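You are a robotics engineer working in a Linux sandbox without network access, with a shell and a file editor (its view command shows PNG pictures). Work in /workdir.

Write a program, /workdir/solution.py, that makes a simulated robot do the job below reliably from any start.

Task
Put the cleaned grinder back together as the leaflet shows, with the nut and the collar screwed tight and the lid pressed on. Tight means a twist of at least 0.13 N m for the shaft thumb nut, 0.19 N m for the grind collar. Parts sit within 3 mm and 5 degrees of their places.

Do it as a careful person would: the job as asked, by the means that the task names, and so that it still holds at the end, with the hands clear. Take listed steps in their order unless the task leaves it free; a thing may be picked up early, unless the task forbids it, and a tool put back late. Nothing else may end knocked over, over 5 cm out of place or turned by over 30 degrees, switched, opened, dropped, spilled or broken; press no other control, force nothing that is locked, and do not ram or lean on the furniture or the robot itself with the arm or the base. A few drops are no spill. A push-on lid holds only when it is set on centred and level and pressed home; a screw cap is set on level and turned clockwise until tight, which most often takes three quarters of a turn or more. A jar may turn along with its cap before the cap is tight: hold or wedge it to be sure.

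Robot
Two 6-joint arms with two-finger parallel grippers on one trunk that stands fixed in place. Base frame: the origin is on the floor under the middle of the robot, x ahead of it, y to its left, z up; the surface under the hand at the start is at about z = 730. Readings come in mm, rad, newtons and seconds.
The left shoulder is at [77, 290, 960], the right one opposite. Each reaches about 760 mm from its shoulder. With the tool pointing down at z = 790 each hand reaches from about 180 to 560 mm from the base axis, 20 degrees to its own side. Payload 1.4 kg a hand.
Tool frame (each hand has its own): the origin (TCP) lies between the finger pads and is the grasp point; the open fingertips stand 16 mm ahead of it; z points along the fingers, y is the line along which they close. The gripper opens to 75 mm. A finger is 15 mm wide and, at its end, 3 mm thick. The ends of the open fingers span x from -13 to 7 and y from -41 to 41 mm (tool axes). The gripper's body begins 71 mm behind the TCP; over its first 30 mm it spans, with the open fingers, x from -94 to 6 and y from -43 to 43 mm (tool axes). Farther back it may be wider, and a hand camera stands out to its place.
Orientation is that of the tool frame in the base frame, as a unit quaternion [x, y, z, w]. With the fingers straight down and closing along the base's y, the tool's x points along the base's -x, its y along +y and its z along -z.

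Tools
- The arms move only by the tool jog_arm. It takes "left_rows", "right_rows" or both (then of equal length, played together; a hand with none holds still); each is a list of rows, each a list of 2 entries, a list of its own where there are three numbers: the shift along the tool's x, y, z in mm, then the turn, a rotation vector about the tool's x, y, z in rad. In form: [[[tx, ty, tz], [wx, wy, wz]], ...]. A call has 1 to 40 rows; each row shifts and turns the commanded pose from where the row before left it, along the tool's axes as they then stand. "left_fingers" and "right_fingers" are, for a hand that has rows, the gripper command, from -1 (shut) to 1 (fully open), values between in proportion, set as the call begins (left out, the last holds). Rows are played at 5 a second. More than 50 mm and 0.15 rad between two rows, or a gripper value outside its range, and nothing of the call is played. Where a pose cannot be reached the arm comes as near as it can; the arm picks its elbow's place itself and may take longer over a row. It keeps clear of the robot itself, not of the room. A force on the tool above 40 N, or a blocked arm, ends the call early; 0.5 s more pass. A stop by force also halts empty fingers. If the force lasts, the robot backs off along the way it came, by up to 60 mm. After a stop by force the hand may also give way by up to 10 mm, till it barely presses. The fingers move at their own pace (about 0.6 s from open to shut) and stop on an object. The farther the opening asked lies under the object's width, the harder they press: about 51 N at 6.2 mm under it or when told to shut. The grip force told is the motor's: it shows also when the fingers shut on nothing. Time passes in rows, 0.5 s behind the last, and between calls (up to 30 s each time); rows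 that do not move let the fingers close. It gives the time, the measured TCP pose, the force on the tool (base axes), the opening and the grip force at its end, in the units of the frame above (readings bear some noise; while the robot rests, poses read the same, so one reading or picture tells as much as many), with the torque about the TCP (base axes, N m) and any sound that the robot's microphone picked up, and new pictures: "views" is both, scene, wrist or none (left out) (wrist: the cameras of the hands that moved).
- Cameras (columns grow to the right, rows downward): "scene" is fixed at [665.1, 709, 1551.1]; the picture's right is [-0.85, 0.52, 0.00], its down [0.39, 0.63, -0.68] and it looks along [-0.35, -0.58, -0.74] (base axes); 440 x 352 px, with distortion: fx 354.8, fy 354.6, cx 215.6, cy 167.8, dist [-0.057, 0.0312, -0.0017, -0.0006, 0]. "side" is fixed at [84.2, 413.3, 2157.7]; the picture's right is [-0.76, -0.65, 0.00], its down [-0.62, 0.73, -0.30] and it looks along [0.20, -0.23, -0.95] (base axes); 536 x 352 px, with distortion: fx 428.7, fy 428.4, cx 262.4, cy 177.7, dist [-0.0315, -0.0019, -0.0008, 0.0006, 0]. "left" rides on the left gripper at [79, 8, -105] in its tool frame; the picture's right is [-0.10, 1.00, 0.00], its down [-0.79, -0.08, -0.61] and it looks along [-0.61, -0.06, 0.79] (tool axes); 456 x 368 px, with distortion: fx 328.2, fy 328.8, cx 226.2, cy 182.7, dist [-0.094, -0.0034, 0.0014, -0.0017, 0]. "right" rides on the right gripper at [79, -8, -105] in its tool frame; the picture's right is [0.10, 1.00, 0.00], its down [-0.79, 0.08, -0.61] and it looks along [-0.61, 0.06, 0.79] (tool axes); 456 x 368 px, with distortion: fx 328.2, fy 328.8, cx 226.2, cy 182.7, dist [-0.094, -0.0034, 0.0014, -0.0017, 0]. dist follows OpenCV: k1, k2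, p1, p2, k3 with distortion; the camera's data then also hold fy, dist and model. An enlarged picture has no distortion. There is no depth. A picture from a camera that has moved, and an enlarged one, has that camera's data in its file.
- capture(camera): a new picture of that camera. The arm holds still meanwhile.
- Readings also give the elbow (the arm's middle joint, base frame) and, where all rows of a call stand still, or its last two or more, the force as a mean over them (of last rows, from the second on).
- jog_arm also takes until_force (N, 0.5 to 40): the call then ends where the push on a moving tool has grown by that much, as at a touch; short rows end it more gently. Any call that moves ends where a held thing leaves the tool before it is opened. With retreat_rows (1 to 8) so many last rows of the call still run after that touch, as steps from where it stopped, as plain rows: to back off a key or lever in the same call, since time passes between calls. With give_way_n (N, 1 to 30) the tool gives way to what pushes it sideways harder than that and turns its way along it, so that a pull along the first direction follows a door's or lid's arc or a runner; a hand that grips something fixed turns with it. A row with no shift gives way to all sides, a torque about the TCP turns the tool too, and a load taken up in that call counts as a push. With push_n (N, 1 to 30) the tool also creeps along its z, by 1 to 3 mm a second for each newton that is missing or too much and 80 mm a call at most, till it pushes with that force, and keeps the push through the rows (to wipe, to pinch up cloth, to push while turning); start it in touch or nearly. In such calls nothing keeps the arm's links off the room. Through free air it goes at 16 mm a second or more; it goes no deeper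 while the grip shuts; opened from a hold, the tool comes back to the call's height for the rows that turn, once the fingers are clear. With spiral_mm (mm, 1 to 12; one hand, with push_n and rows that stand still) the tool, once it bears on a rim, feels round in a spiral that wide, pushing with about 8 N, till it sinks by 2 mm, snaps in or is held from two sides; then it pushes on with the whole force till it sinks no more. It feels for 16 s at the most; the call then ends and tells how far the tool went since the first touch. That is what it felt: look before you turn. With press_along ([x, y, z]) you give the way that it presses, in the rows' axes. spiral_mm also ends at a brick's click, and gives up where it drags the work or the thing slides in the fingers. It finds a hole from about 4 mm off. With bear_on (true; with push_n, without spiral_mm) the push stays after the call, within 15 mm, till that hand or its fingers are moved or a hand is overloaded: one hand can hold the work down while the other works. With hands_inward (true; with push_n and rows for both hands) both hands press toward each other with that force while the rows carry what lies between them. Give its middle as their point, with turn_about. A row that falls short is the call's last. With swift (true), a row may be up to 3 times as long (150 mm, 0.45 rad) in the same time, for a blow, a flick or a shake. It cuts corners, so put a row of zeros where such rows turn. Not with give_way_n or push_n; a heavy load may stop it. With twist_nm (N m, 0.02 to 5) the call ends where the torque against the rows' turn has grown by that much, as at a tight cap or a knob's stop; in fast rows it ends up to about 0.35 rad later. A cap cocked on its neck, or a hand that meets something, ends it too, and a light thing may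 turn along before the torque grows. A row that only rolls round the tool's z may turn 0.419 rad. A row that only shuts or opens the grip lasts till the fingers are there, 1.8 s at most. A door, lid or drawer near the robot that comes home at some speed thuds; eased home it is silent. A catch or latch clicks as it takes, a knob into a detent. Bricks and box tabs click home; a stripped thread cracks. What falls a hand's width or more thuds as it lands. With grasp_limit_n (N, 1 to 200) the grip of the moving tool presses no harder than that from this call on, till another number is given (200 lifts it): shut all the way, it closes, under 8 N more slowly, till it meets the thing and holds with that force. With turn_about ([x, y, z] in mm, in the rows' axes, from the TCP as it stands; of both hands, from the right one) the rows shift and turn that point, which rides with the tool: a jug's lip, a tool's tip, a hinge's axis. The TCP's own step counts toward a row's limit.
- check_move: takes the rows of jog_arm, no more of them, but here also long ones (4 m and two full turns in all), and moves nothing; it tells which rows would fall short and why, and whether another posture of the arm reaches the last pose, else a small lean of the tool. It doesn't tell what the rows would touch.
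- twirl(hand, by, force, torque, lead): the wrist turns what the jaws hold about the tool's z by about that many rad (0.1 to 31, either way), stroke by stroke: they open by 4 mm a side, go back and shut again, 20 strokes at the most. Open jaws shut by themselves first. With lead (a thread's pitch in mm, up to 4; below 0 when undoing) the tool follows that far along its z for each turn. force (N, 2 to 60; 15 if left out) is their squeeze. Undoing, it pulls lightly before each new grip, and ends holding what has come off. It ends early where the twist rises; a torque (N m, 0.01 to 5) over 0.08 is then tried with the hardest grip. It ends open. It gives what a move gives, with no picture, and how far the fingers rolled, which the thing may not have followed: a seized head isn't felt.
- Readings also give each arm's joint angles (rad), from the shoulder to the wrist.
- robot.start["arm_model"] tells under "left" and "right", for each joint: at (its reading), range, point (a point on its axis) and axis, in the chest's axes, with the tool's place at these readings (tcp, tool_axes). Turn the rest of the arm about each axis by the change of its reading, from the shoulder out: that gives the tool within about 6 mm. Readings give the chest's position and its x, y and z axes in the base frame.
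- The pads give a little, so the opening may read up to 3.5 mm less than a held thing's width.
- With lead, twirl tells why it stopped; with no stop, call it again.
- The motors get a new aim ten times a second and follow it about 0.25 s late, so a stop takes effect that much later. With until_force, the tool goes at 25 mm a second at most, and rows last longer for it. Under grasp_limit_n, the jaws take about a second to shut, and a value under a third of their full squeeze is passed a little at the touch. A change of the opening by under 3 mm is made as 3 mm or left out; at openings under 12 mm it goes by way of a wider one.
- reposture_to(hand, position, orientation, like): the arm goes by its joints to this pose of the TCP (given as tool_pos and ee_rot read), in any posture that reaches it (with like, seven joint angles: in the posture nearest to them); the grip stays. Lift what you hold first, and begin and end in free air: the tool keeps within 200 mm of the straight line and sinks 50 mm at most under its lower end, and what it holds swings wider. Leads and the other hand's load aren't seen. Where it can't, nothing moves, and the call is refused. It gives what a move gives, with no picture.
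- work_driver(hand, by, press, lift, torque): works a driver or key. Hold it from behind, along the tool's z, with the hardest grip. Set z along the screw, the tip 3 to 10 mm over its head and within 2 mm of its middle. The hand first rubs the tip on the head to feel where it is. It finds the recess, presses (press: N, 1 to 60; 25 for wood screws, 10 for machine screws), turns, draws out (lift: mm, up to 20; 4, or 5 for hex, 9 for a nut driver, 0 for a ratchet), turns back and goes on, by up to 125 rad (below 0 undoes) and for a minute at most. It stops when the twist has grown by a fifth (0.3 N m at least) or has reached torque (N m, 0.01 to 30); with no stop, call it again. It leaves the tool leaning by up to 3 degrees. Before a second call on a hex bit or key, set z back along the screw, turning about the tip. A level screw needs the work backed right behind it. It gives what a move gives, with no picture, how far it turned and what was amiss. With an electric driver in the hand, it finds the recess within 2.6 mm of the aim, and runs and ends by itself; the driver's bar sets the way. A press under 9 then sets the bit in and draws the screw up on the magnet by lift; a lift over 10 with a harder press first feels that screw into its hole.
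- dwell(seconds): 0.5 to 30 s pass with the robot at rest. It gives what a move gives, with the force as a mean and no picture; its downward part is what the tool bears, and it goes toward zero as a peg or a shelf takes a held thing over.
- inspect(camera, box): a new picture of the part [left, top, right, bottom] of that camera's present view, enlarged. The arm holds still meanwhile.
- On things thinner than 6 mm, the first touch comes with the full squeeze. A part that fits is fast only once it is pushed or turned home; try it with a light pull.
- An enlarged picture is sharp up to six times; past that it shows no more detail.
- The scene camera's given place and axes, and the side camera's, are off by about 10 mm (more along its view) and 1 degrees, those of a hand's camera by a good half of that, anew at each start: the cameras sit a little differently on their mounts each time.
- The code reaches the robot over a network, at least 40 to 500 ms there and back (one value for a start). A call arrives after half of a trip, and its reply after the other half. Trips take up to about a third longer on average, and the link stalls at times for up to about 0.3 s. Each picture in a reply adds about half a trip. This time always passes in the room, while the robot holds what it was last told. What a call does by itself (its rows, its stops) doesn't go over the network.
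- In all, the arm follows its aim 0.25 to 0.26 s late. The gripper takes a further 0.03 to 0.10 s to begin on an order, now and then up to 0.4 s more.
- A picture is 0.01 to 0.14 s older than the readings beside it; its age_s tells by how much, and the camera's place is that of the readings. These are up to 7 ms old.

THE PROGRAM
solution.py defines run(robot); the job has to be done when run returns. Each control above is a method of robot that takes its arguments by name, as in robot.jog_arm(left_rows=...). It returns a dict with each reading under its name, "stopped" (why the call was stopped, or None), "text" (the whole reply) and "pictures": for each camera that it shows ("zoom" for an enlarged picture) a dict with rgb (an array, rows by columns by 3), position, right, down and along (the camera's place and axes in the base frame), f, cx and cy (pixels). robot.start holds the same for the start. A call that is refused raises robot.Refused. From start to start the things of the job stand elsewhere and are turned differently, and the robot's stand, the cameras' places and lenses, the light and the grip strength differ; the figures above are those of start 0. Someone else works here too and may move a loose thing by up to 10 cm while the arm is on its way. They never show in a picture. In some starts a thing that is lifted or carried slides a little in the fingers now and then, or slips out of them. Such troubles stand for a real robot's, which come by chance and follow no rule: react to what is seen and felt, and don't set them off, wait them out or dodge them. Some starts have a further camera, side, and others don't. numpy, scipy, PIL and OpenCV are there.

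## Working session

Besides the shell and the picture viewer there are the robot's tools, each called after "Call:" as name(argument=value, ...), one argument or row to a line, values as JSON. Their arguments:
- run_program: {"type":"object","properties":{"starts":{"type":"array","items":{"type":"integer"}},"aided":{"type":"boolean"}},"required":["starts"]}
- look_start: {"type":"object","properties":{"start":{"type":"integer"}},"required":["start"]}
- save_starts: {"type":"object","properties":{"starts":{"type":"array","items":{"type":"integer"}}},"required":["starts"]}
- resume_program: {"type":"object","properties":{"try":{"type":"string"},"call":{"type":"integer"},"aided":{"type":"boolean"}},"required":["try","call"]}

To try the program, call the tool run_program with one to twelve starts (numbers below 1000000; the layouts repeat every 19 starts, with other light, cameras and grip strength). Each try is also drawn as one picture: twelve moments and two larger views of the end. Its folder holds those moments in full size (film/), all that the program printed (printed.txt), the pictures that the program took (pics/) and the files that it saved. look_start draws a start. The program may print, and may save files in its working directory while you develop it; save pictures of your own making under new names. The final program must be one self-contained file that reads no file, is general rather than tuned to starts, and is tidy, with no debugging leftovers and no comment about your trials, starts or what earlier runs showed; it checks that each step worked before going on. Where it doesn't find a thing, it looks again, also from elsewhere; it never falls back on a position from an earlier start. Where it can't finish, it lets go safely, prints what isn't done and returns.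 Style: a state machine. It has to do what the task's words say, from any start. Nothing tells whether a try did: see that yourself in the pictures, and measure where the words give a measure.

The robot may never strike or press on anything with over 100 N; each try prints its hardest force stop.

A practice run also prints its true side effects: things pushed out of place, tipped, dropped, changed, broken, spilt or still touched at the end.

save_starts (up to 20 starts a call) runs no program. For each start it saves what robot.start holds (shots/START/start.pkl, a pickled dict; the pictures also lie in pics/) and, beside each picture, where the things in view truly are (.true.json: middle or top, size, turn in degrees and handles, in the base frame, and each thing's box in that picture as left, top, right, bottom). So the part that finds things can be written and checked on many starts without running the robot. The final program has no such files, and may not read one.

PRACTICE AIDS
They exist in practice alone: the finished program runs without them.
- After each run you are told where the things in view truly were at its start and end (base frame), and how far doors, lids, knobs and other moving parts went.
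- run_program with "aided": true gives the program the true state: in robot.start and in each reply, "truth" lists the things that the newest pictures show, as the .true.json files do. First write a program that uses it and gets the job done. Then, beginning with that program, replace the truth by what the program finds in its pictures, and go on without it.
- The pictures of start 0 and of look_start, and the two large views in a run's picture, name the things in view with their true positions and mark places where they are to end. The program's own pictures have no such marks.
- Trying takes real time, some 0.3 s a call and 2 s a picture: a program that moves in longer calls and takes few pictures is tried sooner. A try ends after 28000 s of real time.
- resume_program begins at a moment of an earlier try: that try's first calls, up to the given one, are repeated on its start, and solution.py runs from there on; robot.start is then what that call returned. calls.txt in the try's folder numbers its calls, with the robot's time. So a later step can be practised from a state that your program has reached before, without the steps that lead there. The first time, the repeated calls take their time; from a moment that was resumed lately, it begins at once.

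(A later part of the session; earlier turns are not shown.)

```bash
cd /workdir && cat dev/sv.py dev/o_find.py dev/e_survey.py dev/ed.py dev/load.py; ls runs/036_start12; grep -A18 "start 12" dev/truth_all.txt truth_all.txt 2>/dev/null | cut -c1-200 | head -30; cat src/e_belief.py
```

```text
exec(open('/workdir/dev/load.py').read())
def surveys(): return sorted(glob.glob('/workdir/runs/*/survey.pkl'))
def getsurvey(n):
    d=pickle.load(open([f for f in surveys() if f.endswith('start%d/survey.pkl'%n)][-1],'rb'))
    for v in d['views']: v['rgb']=cv2.imdecode(v['png'],1)
    return d
_s=open('/workdir/dev/dbg.py').read(); exec(_s[_s.index('NAMES ='):_s.index('DBG =')])
STARTS=[int(f.split('start')[-1].split('/')[0]) for f in surveys()]
class Fake:
    class Refused(Exception): pass
    def __init__(s,start): s.start=start
    def check_move(s,**k): return {}
def offline(n,cls=None):
    d=getsurvey(n); b=(cls or Finder)(Fake(d['start'])); views=[]
    for e in d['views']:
        arm=b.arms[e['side']=='right']; arm.read(e['reply']); T=e['told']
        v=View(dict(rgb=e['rgb'],f=e['f'],cx=e['cx'],cy=e['cy'],position=T[:3,3],right=T[:3,0],down=T[:3,1],along=T[:3,2])); v.arm=arm
        arm.note(T@inverse(arm.camera.anchor)); v.frame=arm.camera.frame; views.append(b.overlook(arm,v))
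    b.truth=d['truth']
    return b,views
def rewind(b,v):
    with b.back_at(v): pass
Finder.rewind=rewind
def draw(v,items,scale=1):
    im=np.ascontiguousarray(v.rgb[...,::-1]).copy()
    for shape,frame,col in items:
        p,_=v.edges(shape,frame,getattr(v,'hands',[]))
        for u in v.project(apply(frame,p)): cv2.circle(im,tuple((u*16).astype(int)),14,col,-1,cv2.LINE_AA,4)
    return cv2.resize(im[::-1,::-1],None,fx=scale,fy=scale,interpolation=cv2.INTER_AREA)
def grid(ims,cols,path='tmp/a.png'):
    ims=list(ims)+[ims[0]*0]*(-len(ims)%cols); cv2.imwrite('/workdir/'+path,np.vstack([np.hstack(ims[i:i+cols]) for i in range(0,len(ims),cols)]))
exec(open('/workdir/dev/sv.py').read())
import os; CR=[]
def terr(b,th):
    ts=[t for t in b.truth if t['name']==NAMES[th.kind]]
    if not ts: return None
    m=apply(th.frame,(38.7,0,87)) if th.kind=='body' else th.middle
    t=min(ts,key=lambda t:norm(m-t['centre'])); return m-t['centre'],angle_between(th.frame[:3,2],UP)/DEG,t['tilt']
for n in (map(int,sys.argv[1].split(',')) if len(sys.argv)>1 else STARTS):
    t=time.time(); b,views=offline(n); b.find_board(views)
    for v in views: b.study(v)
    s='%d leaf %.2f '%(n,b.find_leaflet(views)); t1=time.time(); errs=[]; L=inverse(b.board.frame)@b.things[-1].frame; s+='%s %.2f'%(apply(L,(0,0,0))[:2].round(),heading(L[:3,0]))
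    for kind in list(COLOURS)+['spring']*2:
        f=b.locate(kind,views); s+=' | %s %s'%(kind[:4],'%.0f'%(100*f.merit))
        if f.merit>.3:
            th=Thing(b.belief,kind,np.eye(4),[1]*6); b.adopt(th,f,views); e=terr(b,th)
            if e:
                errs.append(e[0])
                if norm(e[0]-np.median(errs,0))>7 or abs(e[1]-e[2])>5: s+=' !!%s t%.0f/%d'%(e[0].round(),e[1],e[2])
        else: s+=' MISSING'
    print(s,'%.0f %.0f'%(t1-t,time.time()-t1),flush=True)
    for th in b.things:
        if th.kind==os.environ.get('K'):
            for v in sorted(views,key=lambda v:-v.scale(th.middle)*v.holds(v.project(th.middle),30)*(1-hidden_by(v.hands,th.middle[None],v.eye)[0]))[:2]:
                b.rewind(v); c=v.cut(th.middle,38); s=230/c.size.max(); im=cv2.resize((255*(c.rgb[...,::-1]/255)**.6).astype(np.uint8),None,fx=s,fy=s,interpolation=cv2.INTER_CUBIC)
                for u in c.project(apply(th.frame,c.edges(th.shape,th.frame,v.hands)[0]))[::2]: cv2.circle(im,tuple((((u+.5)*s-.5)*16).astype(int)),10,(0,255,0),-1,cv2.LINE_AA,4)
                o=np.zeros((230,230,3),np.uint8); o[:im.shape[0],:im.shape[1]]=im[::-1,::-1]; cv2.putText(o,str(n),(3,15),0,.5,(0,255,255)); CR.append(o)
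if CR: grid(CR,7,'tmp/c%s.png'%sys.argv[1].split(',')[0])
for v in views: b.rewind(v)
grid([draw(v,[(t.shape,t.frame,(0,255,0)) for t in b.things],.5) for v in views],4)
grid([(np.dstack([v.odd,v.odd*v.open,v.odd*v.open+.3*(1-v.open)])*250).astype(np.uint8)[::-1,::-1] for v in views],4,'tmp/b.png')

POSES = [(370,420,965,1.0,0),(310,290,980,0,-5),(380,330,965,-1.2,0),(350,160,965,1.0,0),(290,110,980,-0.2,-5),(330,130,965,-1.3,0)]
def survey_pics(b):
    out = []; T = {}
    for arm in b.arms:
        s = np.sign(arm.chain.base[1]); b.park(b.other(arm))
        for x, y, z, yaw, p in POSES:
            try: b.travel(arm, hand_down((x, s * y, z), s * yaw, p * DEG), 0)
            except Setback as e: say('survey', e); continue
            v = b.panorama(arm)
            for t in DBG['truth'] or []: T[t['name'], tuple(t['centre'])] = t
            out.append(dict(side=arm.side, png=cv2.imencode('.png', v.rgb)[1], f=v.f, cx=v.middle[0], cy=v.middle[1], told=v.told, frame=v.frame, reply={k: v for k, v in DBG['jog'].items() if k not in ('pictures', 'truth')}))
        b.travel(arm, arm.home, 75)
    for t in b.robot.start['truth']: T[t['name'], tuple(t['centre'])] = t
    pickle.dump(dict(views=out, truth=list(T.values()), start=b.robot.start), open('survey.pkl', 'wb')); say('surveyed', stamp())
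    return list(T.values())
_rd = Arm.read
def rd(self, reply): _rd(self, reply); DBG['jog'] = reply
Arm.read = rd
import os; os.chdir('/workdir')
def sub(f, a, b, n=1):
    f = f if '/' in f else [os.path.join('src', x) for x in sorted(os.listdir('src')) if x.startswith(f)][0]
    s=open(f).read(); assert a in s, (f, a[:80]); open(f,'w').write(s.replace(a,b) if n==0 else s.replace(a,b,n))
def cut(f, a, b, new):
    f = f if '/' in f else [os.path.join('src', x) for x in sorted(os.listdir('src')) if x.startswith(f)][0]
    s=open(f).read(); i=s.index(a); j=s.index(b,i) if b else len(s); open(f,'w').write(s[:i]+new+s[j:])
import glob,pickle,sys,time
for f in sorted(glob.glob('/workdir/src/*.py')): exec(compile(open(f).read(),f,'exec'))
np.set_printoptions(precision=2,suppress=True,linewidth=200)
def getlog(n): return pickle.load(open(sorted(glob.glob('/workdir/runs/%s*'%n))[0]+'/log.pkl','rb'))
calls.txt
dbg
dbg.txt
film
film.png
log.pkl
pan
pics
printed.txt
solution.py
wrench.pkl
truth_all.txt:--- start 12
truth_all.txt-  blue grinder body    [282, -138, 827] [110, 180, 174] yaw 86 tilt 0 [740, 914] 
truth_all.txt-  blue hopper          [314, -540, 755] [57, 57, 36] yaw -31 tilt 23 [723, 787] 
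truth_all.txt-  brass sweeper        [426, 234, 746] [39, 39, 12] yaw 159 tilt 0 [740, 752] 
truth_all.txt-  carrier spring       [294, 76, 747] [9, 9, 14] yaw 162 tilt 0 [740, 754] 
truth_all.txt-  carrier spring       [306, 38, 747] [9, 9, 14] yaw 119 tilt 0 [740, 754] 
truth_all.txt-  carrier spring       [408, -20, 747] [9, 9, 14] yaw -32 tilt 0 [740, 754] 
truth_all.txt-  catch cup            [332, 129, 769] [53, 53, 58] yaw 171 tilt 0 [740, 798] 
truth_all.txt-  cone burr            [337, 191, 748] [30, 30, 17] yaw -176 tilt 0 [740, 757] 
truth_all.txt-  grind collar         [272, -258, 762] [87, 87, 45] yaw -90 tilt 0 [740, 785] 
truth_all.txt-  grinder chute        [178, -26, 741] [22, 50, 40] yaw -30 tilt 90 [730, 752] 
truth_all.txt-  orange bean guard    [186, -364, 752] [43, 43, 30] yaw 139 tilt 21 [727, 777] 
truth_all.txt-  red burr carrier     [452, 78, 752] [73, 67, 24] yaw -54 tilt 0 [740, 764] 
truth_all.txt-  ring burr            [381, 323, 748] [47, 47, 22] yaw 98 tilt 19 [729, 767] 
truth_all.txt-  rubber bellows       [486, -256, 759] [56, 56, 38] yaw 64 tilt 0 [740, 778] 
truth_all.txt-  shaft thumb nut      [200, 197, 746] [18, 18, 12] yaw 97 tilt 0 [740, 752] 
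truth_all.txt-  white spacer         [336, 267, 750] [16, 16, 4] yaw -90 tilt 0 [748, 752] 
truth_all.txt---- start 13
truth_all.txt-  blue grinder body    [433, 23, 827] [110, 180, 174] yaw 87 tilt 0 [740, 914] 


# ---------------------------------------------------------------- what is known, and how well

def adjoint(frame):
    """Takes a small shift and turn in a frame's own axes to those of the frame that it is given in."""
    turn, place = frame[:3, :3], frame[:3, 3]
    result = np.zeros((6, 6))
    result[:3, :3] = result[3:, 3:] = turn
    result[:3, 3:] = np.cross(place, turn.T).T
    return result


def untwist(frame):
    return np.r_[frame[:3, 3], rotvec(frame)]


def variance(spread, pivot=None):
    """Covariance from spreads; those of a pose may be given for turns about a point, or in the axes of a frame."""
    cov = np.diag(np.square(np.asarray(spread, float)))
    if pivot is None:
        return cov
    change = adjoint(pivot if np.ndim(pivot) == 2 else shift(*pivot))
    return change @ cov @ change.T


class Belief:
    """One Kalman filter over the errors of both arms and cameras and the poses of all things."""

    def __init__(self):
        self.mean, self.cov = np.zeros(0), np.zeros((0, 0))

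    def add(self, mean, spread):
        span = slice(len(self.mean), len(self.mean) + len(mean))
        self.mean, self.cov = np.r_[self.mean, mean], linalg.block_diag(self.cov, variance(spread))
        return span

    def rewrite(self, span, jacobian, noise):
        """The errors in a span become this mix of the present ones, with some fresh noise."""
        cross = jacobian @ self.cov
        own = cross @ jacobian.T + noise
        self.cov[span], self.cov[:, span] = cross, cross.T
        self.cov[span, span] = own

    def fade(self, span, kept, spread):
        """A drifting error keeps only a share of itself."""
        self.mean[span] *= kept
        self.rewrite(span, kept * np.eye(len(self.mean))[span], (1 - kept ** 2) * variance(spread))

    def constrain(self, jacobian, miss, spread):
        """Learn that a mix of the errors should grow by `miss`."""
        cross = jacobian @ self.cov
        gain = np.linalg.solve(cross @ jacobian.T + variance(spread), cross).T
        self.mean = self.mean + gain @ miss
        self.cov = self.cov - gain @ cross

    def doubt(self, thing, origin, ray=np.zeros(3)):
        """Covariance of one pose as seen from another."""
        jacobian = thing.jacobian_from(origin, ray)
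        return jacobian @ self.cov @ jacobian.T

    def observe(self, thing, camera, ray, seen, info, noise):
        """Take in a pose, seen along a ray, that was fitted under this filter's own prediction plus `noise`."""
        start = self.mean.copy()
        for _ in range(3):
            jacobian = thing.jacobian_from(camera, ray)
            cross = jacobian @ self.cov
            total = cross @ jacobian.T + noise
            miss = untwist(inverse(thing.apparent(ray)) @ camera.frame @ seen) + jacobian @ (self.mean - start)
            self.mean = start + cross.T @ np.linalg.solve(total, miss)
        cov = self.cov - cross.T @ np.linalg.solve(np.eye(6) + info @ total, info) @ cross
        self.cov = (cov + cov.T) / 2


class Thing:
    """Something with an uncertain pose, in the room or fixed to a holder.

    Its model may be a little too large or too small, so that it seems farther or nearer than it is.
    """

    def __init__(self, belief, kind, local, spread, holder=None):
        self.belief, self.kind, self.anchor, self.holder = belief, kind, local, holder
        self.span = belief.add(np.zeros(6), spread)
        self.size = belief.add([0], [0.002 + 0.3 / norm(self.shape.high - self.shape.low) if kind in SHAPES else 0.001])

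    @property
    def shape(self):
        return SHAPES[self.kind]

    @property
    def local(self):
        return self.anchor @ twist(self.belief.mean[self.span])

    @property
    def frame(self):
        return self.holder.frame @ self.local if self.holder else self.local

    @property
    def middle(self):
        return apply(self.frame, (self.shape.low + self.shape.high) / 2)

    def apparent(self, ray):
        """The pose that it seems to have to a camera whose ray to it, in its own axes, is this one."""
        return self.frame @ shift(*(ray * self.belief.mean[self.size]))

    def jacobian(self):
        """How the pose, in its own axes, depends on the filter's errors."""
        result = np.eye(len(self.belief.mean))[self.span]
        return result + adjoint(inverse(self.local)) @ self.holder.jacobian() if self.holder else result

    def jacobian_from(self, origin, ray=np.zeros(3)):
        result = self.jacobian()
        result[:3, self.size] = ray[:, None]
        return result - adjoint(inverse(self.frame) @ origin.frame) @ origin.jacobian() if origin else result

    def put(self, frame, spread, holder=None, pivot=None):
        """Forget the old pose for this one."""
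        self.holder, self.anchor = holder, inverse(holder.frame) @ frame if holder else frame
        self.belief.mean[self.span] = 0
        self.belief.rewrite(self.span, np.zeros((6, len(self.belief.mean))), variance(spread, pivot))

    def hand_over(self, holder, spread, pivot=None):
        """From now on it is fixed to another holder; it may have shifted by `spread` meanwhile."""
        frame, jacobian = self.frame, self.jacobian_from(holder)
        self.holder, self.anchor = holder, inverse(holder.frame) @ frame if holder else frame
        self.belief.mean[self.span] = 0
        self.belief.rewrite(self.span, jacobian, variance(spread, pivot))

    def loosen(self, spread, pivot=None):
        self.hand_over(self.holder, spread, pivot)
```

```bash
cd /workdir && for k in spring spacer nut chute cone sweeper; do echo $k; grep -h "locate $k" runs/036_*/dbg.txt runs/037_*/dbg.txt | awk '{printf "%s/%s ", $3,$5}'; echo; done; grep "locate chute\|peer" runs/036_start12/dbg.txt | cut -c1-120; export OMP_NUM_THREADS=1 OPENBLAS_NUM_THREADS=1; time K=chute python3 dev/o_find.py 12
```

```text
spring
0.63/4.8 0.62/3.2 0.62/5.5 0.63/5.2 0.63/4.9 0.28/2.9 0.28/2.9 0.32/1.3 0.32/1.3 0.36/3.6 0.31/5.0 0.31/5.0 0.31/5.0 0.49/2.4 0.65/5.6 0.63/6.2 0.62/4.9 0.69/5.5 0.65/5.1 0.60/5.3 0.63/5.9 0.51/5.5 0.49/5.6 0.65/4.6 0.64/3.5 0.63/4.7 0.72/6.2 0.62/5.6 0.57/5.3 0.67/6.1 0.65/3.2 0.55/5.7 0.63/5.2 0.63/5.5 0.63/5.4 0.67/5.8 0.67/6.0 0.67/5.6 0.63/5.2 0.59/5.7 0.49/5.5 0.64/5.8 0.63/5.2 0.62/5.6 0.73/6.2 0.66/5.6 0.58/5.3 0.66/6.0 0.63/3.2 0.59/5.6 
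spacer
0.71/6.0 0.76/5.8 0.78/6.0 0.76/3.5 0.65/5.6 0.77/3.4 0.73/5.5 0.76/3.7 0.70/5.4 0.79/5.5 0.72/5.8 0.76/5.1 0.73/5.5 0.75/3.7 
nut
0.76/5.5 0.75/5.5 0.58/4.0 0.78/5.0 0.70/6.1 0.68/3.1 0.41/0.3 0.69/2.5 0.80/6.2 0.72/5.6 0.67/4.1 0.72/5.4 0.75/5.6 0.39/1.9 0.67/2.5 0.77/6.2 
chute
0.28/4.6 0.63/2.5 0.49/0.9 0.51/0.7 0.54/2.9 0.50/1.6 0.49/1.5 0.25/0.0 0.25/0.0 0.25/0.0 0.25/0.0 0.25/0.0 0.24/0.1 0.28/0.0 0.28/0.0 0.28/0.0 0.28/0.0 0.24/0.1 0.25/0.0 0.49/1.5 0.51/3.9 0.63/5.1 0.68/5.0 0.67/4.9 0.73/5.5 0.60/6.0 0.52/4.9 0.61/6.2 0.23/5.3 0.24/5.2 0.58/5.4 0.68/4.9 0.73/5.9 
cone
0.64/3.4 0.70/3.2 0.65/6.1 0.62/5.8 0.63/2.9 0.65/4.4 0.63/3.9 0.72/4.7 0.59/4.1 0.67/5.2 0.57/4.5 0.68/2.9 0.62/3.9 0.75/3.9 
sweeper
0.74/5.4 0.70/3.6 0.76/4.6 0.77/4.8 0.63/5.1 0.75/4.3 0.53/1.2 0.72/2.4 0.78/3.6 0.68/3.8 0.73/1.8 0.73/1.8 0.68/5.0 0.80/3.0 0.53/1.2 0.70/2.3 0.77/3.6 
   locate chute 0.50 shown 1.6 at [185. -30. 745.] 9.1s
   peer [ 190. -360.  740.] right [c69 t87 r230]
   locate chute 0.49 shown 1.5 at [185. -30. 745.] 8.7s
   peer [185. -30. 745.] right [c75 t104 r277]
   locate chute 0.25 shown 0.0 at [ 150. -290.  745.] 32.4s
   peer [ 285. -145.  748.] None [c75 t104 r338]
   locate chute 0.25 shown 0.0 at [ 150. -290.  745.] 24.4s
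   peer [ 150. -290.  745.] None [c75 t104 r382]
   locate chute 0.25 shown 0.0 at [ 150. -290.  745.] 21.7s
   peer [170. 350. 748.] right [c81 t137 r429]
   locate chute 0.25 shown 0.0 at [ 150. -290.  745.] 23.0s
   peer [ 150. -290.  745.] None [c81 t137 r453]
   locate chute 0.25 shown 0.0 at [ 150. -290.  745.] 25.8s
   peer [ 275. -255.  748.] right [c86 t171 r499]
   locate chute 0.24 shown 0.1 at [ 150. -240.  745.] 25.3s
   peer [ 310. -550.  748.] right [c92 t201 r544]
   locate chute 0.28 shown 0.0 at [ 150. -270.  745.] 16.4s
   peer [445.  75. 748.] left [c97 t222 r573]
   locate chute 0.28 shown 0.0 at [ 150. -270.  745.] 16.3s
   peer [140. 165. 748.] None [c97 t222 r589]
   locate chute 0.28 shown 0.0 at [ 150. -270.  745.] 16.0s
   peer [ 210. -140.  748.] None [c97 t222 r606]
   locate chute 0.28 shown 0.0 at [ 150. -270.  745.] 16.0s
   peer [325. 130. 748.] left [c102 t254 r641]
   locate chute 0.24 shown 0.1 at [ 150. -240.  745.] 16.2s
   peer [ 485. -255.  748.] right [c107 t275 r671]
   locate chute 0.25 shown 0.0 at [ 150. -290.  745.] 18.5s
   peer [ 340. -130.  748.] None [c107 t275 r691]Traceback (most recent call last):
  File "/workdir/dev/o_find.py", line 9, in <module>
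    t=time.time(); b,views=offline(n); b.find_board(views)
                           ~~~~~~~^^^
  File "<string>", line 14, in offline
  File "<string>", line 4, in getsurvey
IndexError: list index out of range

real	0m0.430s
user	0m0.345s
sys	0m0.064s
```

```bash
cd /workdir && cat dev/pans.py; ls runs/036_start12/pan; head -30 runs/036_start12/dbg.txt | cut -c1-110 | grep -v pic; python3 dev/pans.py 036_start12 10-15 3 0.6
```

```text
import sys,glob,cv2,numpy as np
d=sorted(glob.glob('/workdir/runs/%s'%sys.argv[1]))[-1]; ns=[]
for p in sys.argv[2].split(','):
    a=p.split('-'); ns+=list(range(int(a[0]),int(a[-1])+1))
cols=int(sys.argv[3]); sc=float(sys.argv[4])
ims=[cv2.resize(cv2.imread('%s/pan/%02d.jpg'%(d,n)),None,fx=sc,fy=sc,interpolation=cv2.INTER_AREA) for n in ns]
ims+=[ims[0]*0]*(-len(ims)%cols)
cv2.imwrite('/workdir/tmp/a.png',np.vstack([np.hstack(ims[i:i+cols]) for i in range(0,len(ims),cols)]))
01.jpg
02.jpg
03.jpg
04.jpg
05.jpg
06.jpg
07.jpg
08.jpg
09.jpg
10.jpg
11.jpg
12.jpg
13.jpg
14.jpg
15.jpg
16.jpg
17.jpg
18.jpg
19.jpg
20.jpg
   locate body 0.69 shown 2.8 at [ 241.33 -133.39  790.  ] 5.7s
   locate carrier 0.69 shown 5.1 at [450.  75. 752.] 1.4s
   locate hopper 0.67 shown 3.2 at [ 310. -535.  748.] 0.6s
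   locate guard 0.62 shown 1.1 at [ 190. -360.  740.] 0.4s
   locate collar 0.56 shown 5.3 at [ 270.  -260.   762.5] 1.2s
   locate bellows 0.54 shown 5.0 at [ 480. -255.  759.] 0.9s
   locate cup 0.52 shown 6.9 at [330. 130. 792.] 1.0s
   locate lid 0.60 shown 3.5 at [ 305. -385.  749.] 0.6s
   locate ring 0.74 shown 5.7 at [380. 325. 741.] 0.7s
   locate chute 0.50 shown 1.6 at [185. -30. 745.] 9.1s
   locate sweeper 0.76 shown 4.6 at [425. 235. 746.] 1.0s
   locate cone 0.65 shown 6.1 at [340.  190.  748.6] 0.6s
   locate nut 0.58 shown 4.0 at [200.   205.   745.92] 1.0s
   locate spacer 0.78 shown 6.0 at [335.  265.  741.9] 0.9s
   locate spring 0.65 shown 5.6 at [305.  35. 747.] 1.4s
   locate spring 0.63 shown 6.2 at [290.  80. 747.] 1.2s
   locate spring 0.62 shown 4.9 at [405. -20. 747.] 1.0s
   peer [ 190. -360.  740.] right [c69 t87 r230]
   locate guard 0.55 shown 2.4 at [ 185. -365.  740.] 0.7s
   locate chute 0.49 shown 1.5 at [185. -30. 745.] 8.7s
   peer [185. -30. 745.] right [c75 t104 r277]
   locate chute 0.25 shown 0.0 at [ 150. -290.  745.] 32.4s
   peer [ 285. -145.  748.] None [c75 t104 r338]
   locate chute 0.25 shown 0.0 at [ 150. -290.  745.] 24.4s
   peer [ 150. -290.  745.] None [c75 t104 r382]
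   locate chute 0.25 shown 0.0 at [ 150. -290.  745.] 21.7s
   peer [170. 350. 748.] right [c81 t137 r429]
   locate chute 0.25 shown 0.0 at [ 150. -290.  745.] 23.0s
```

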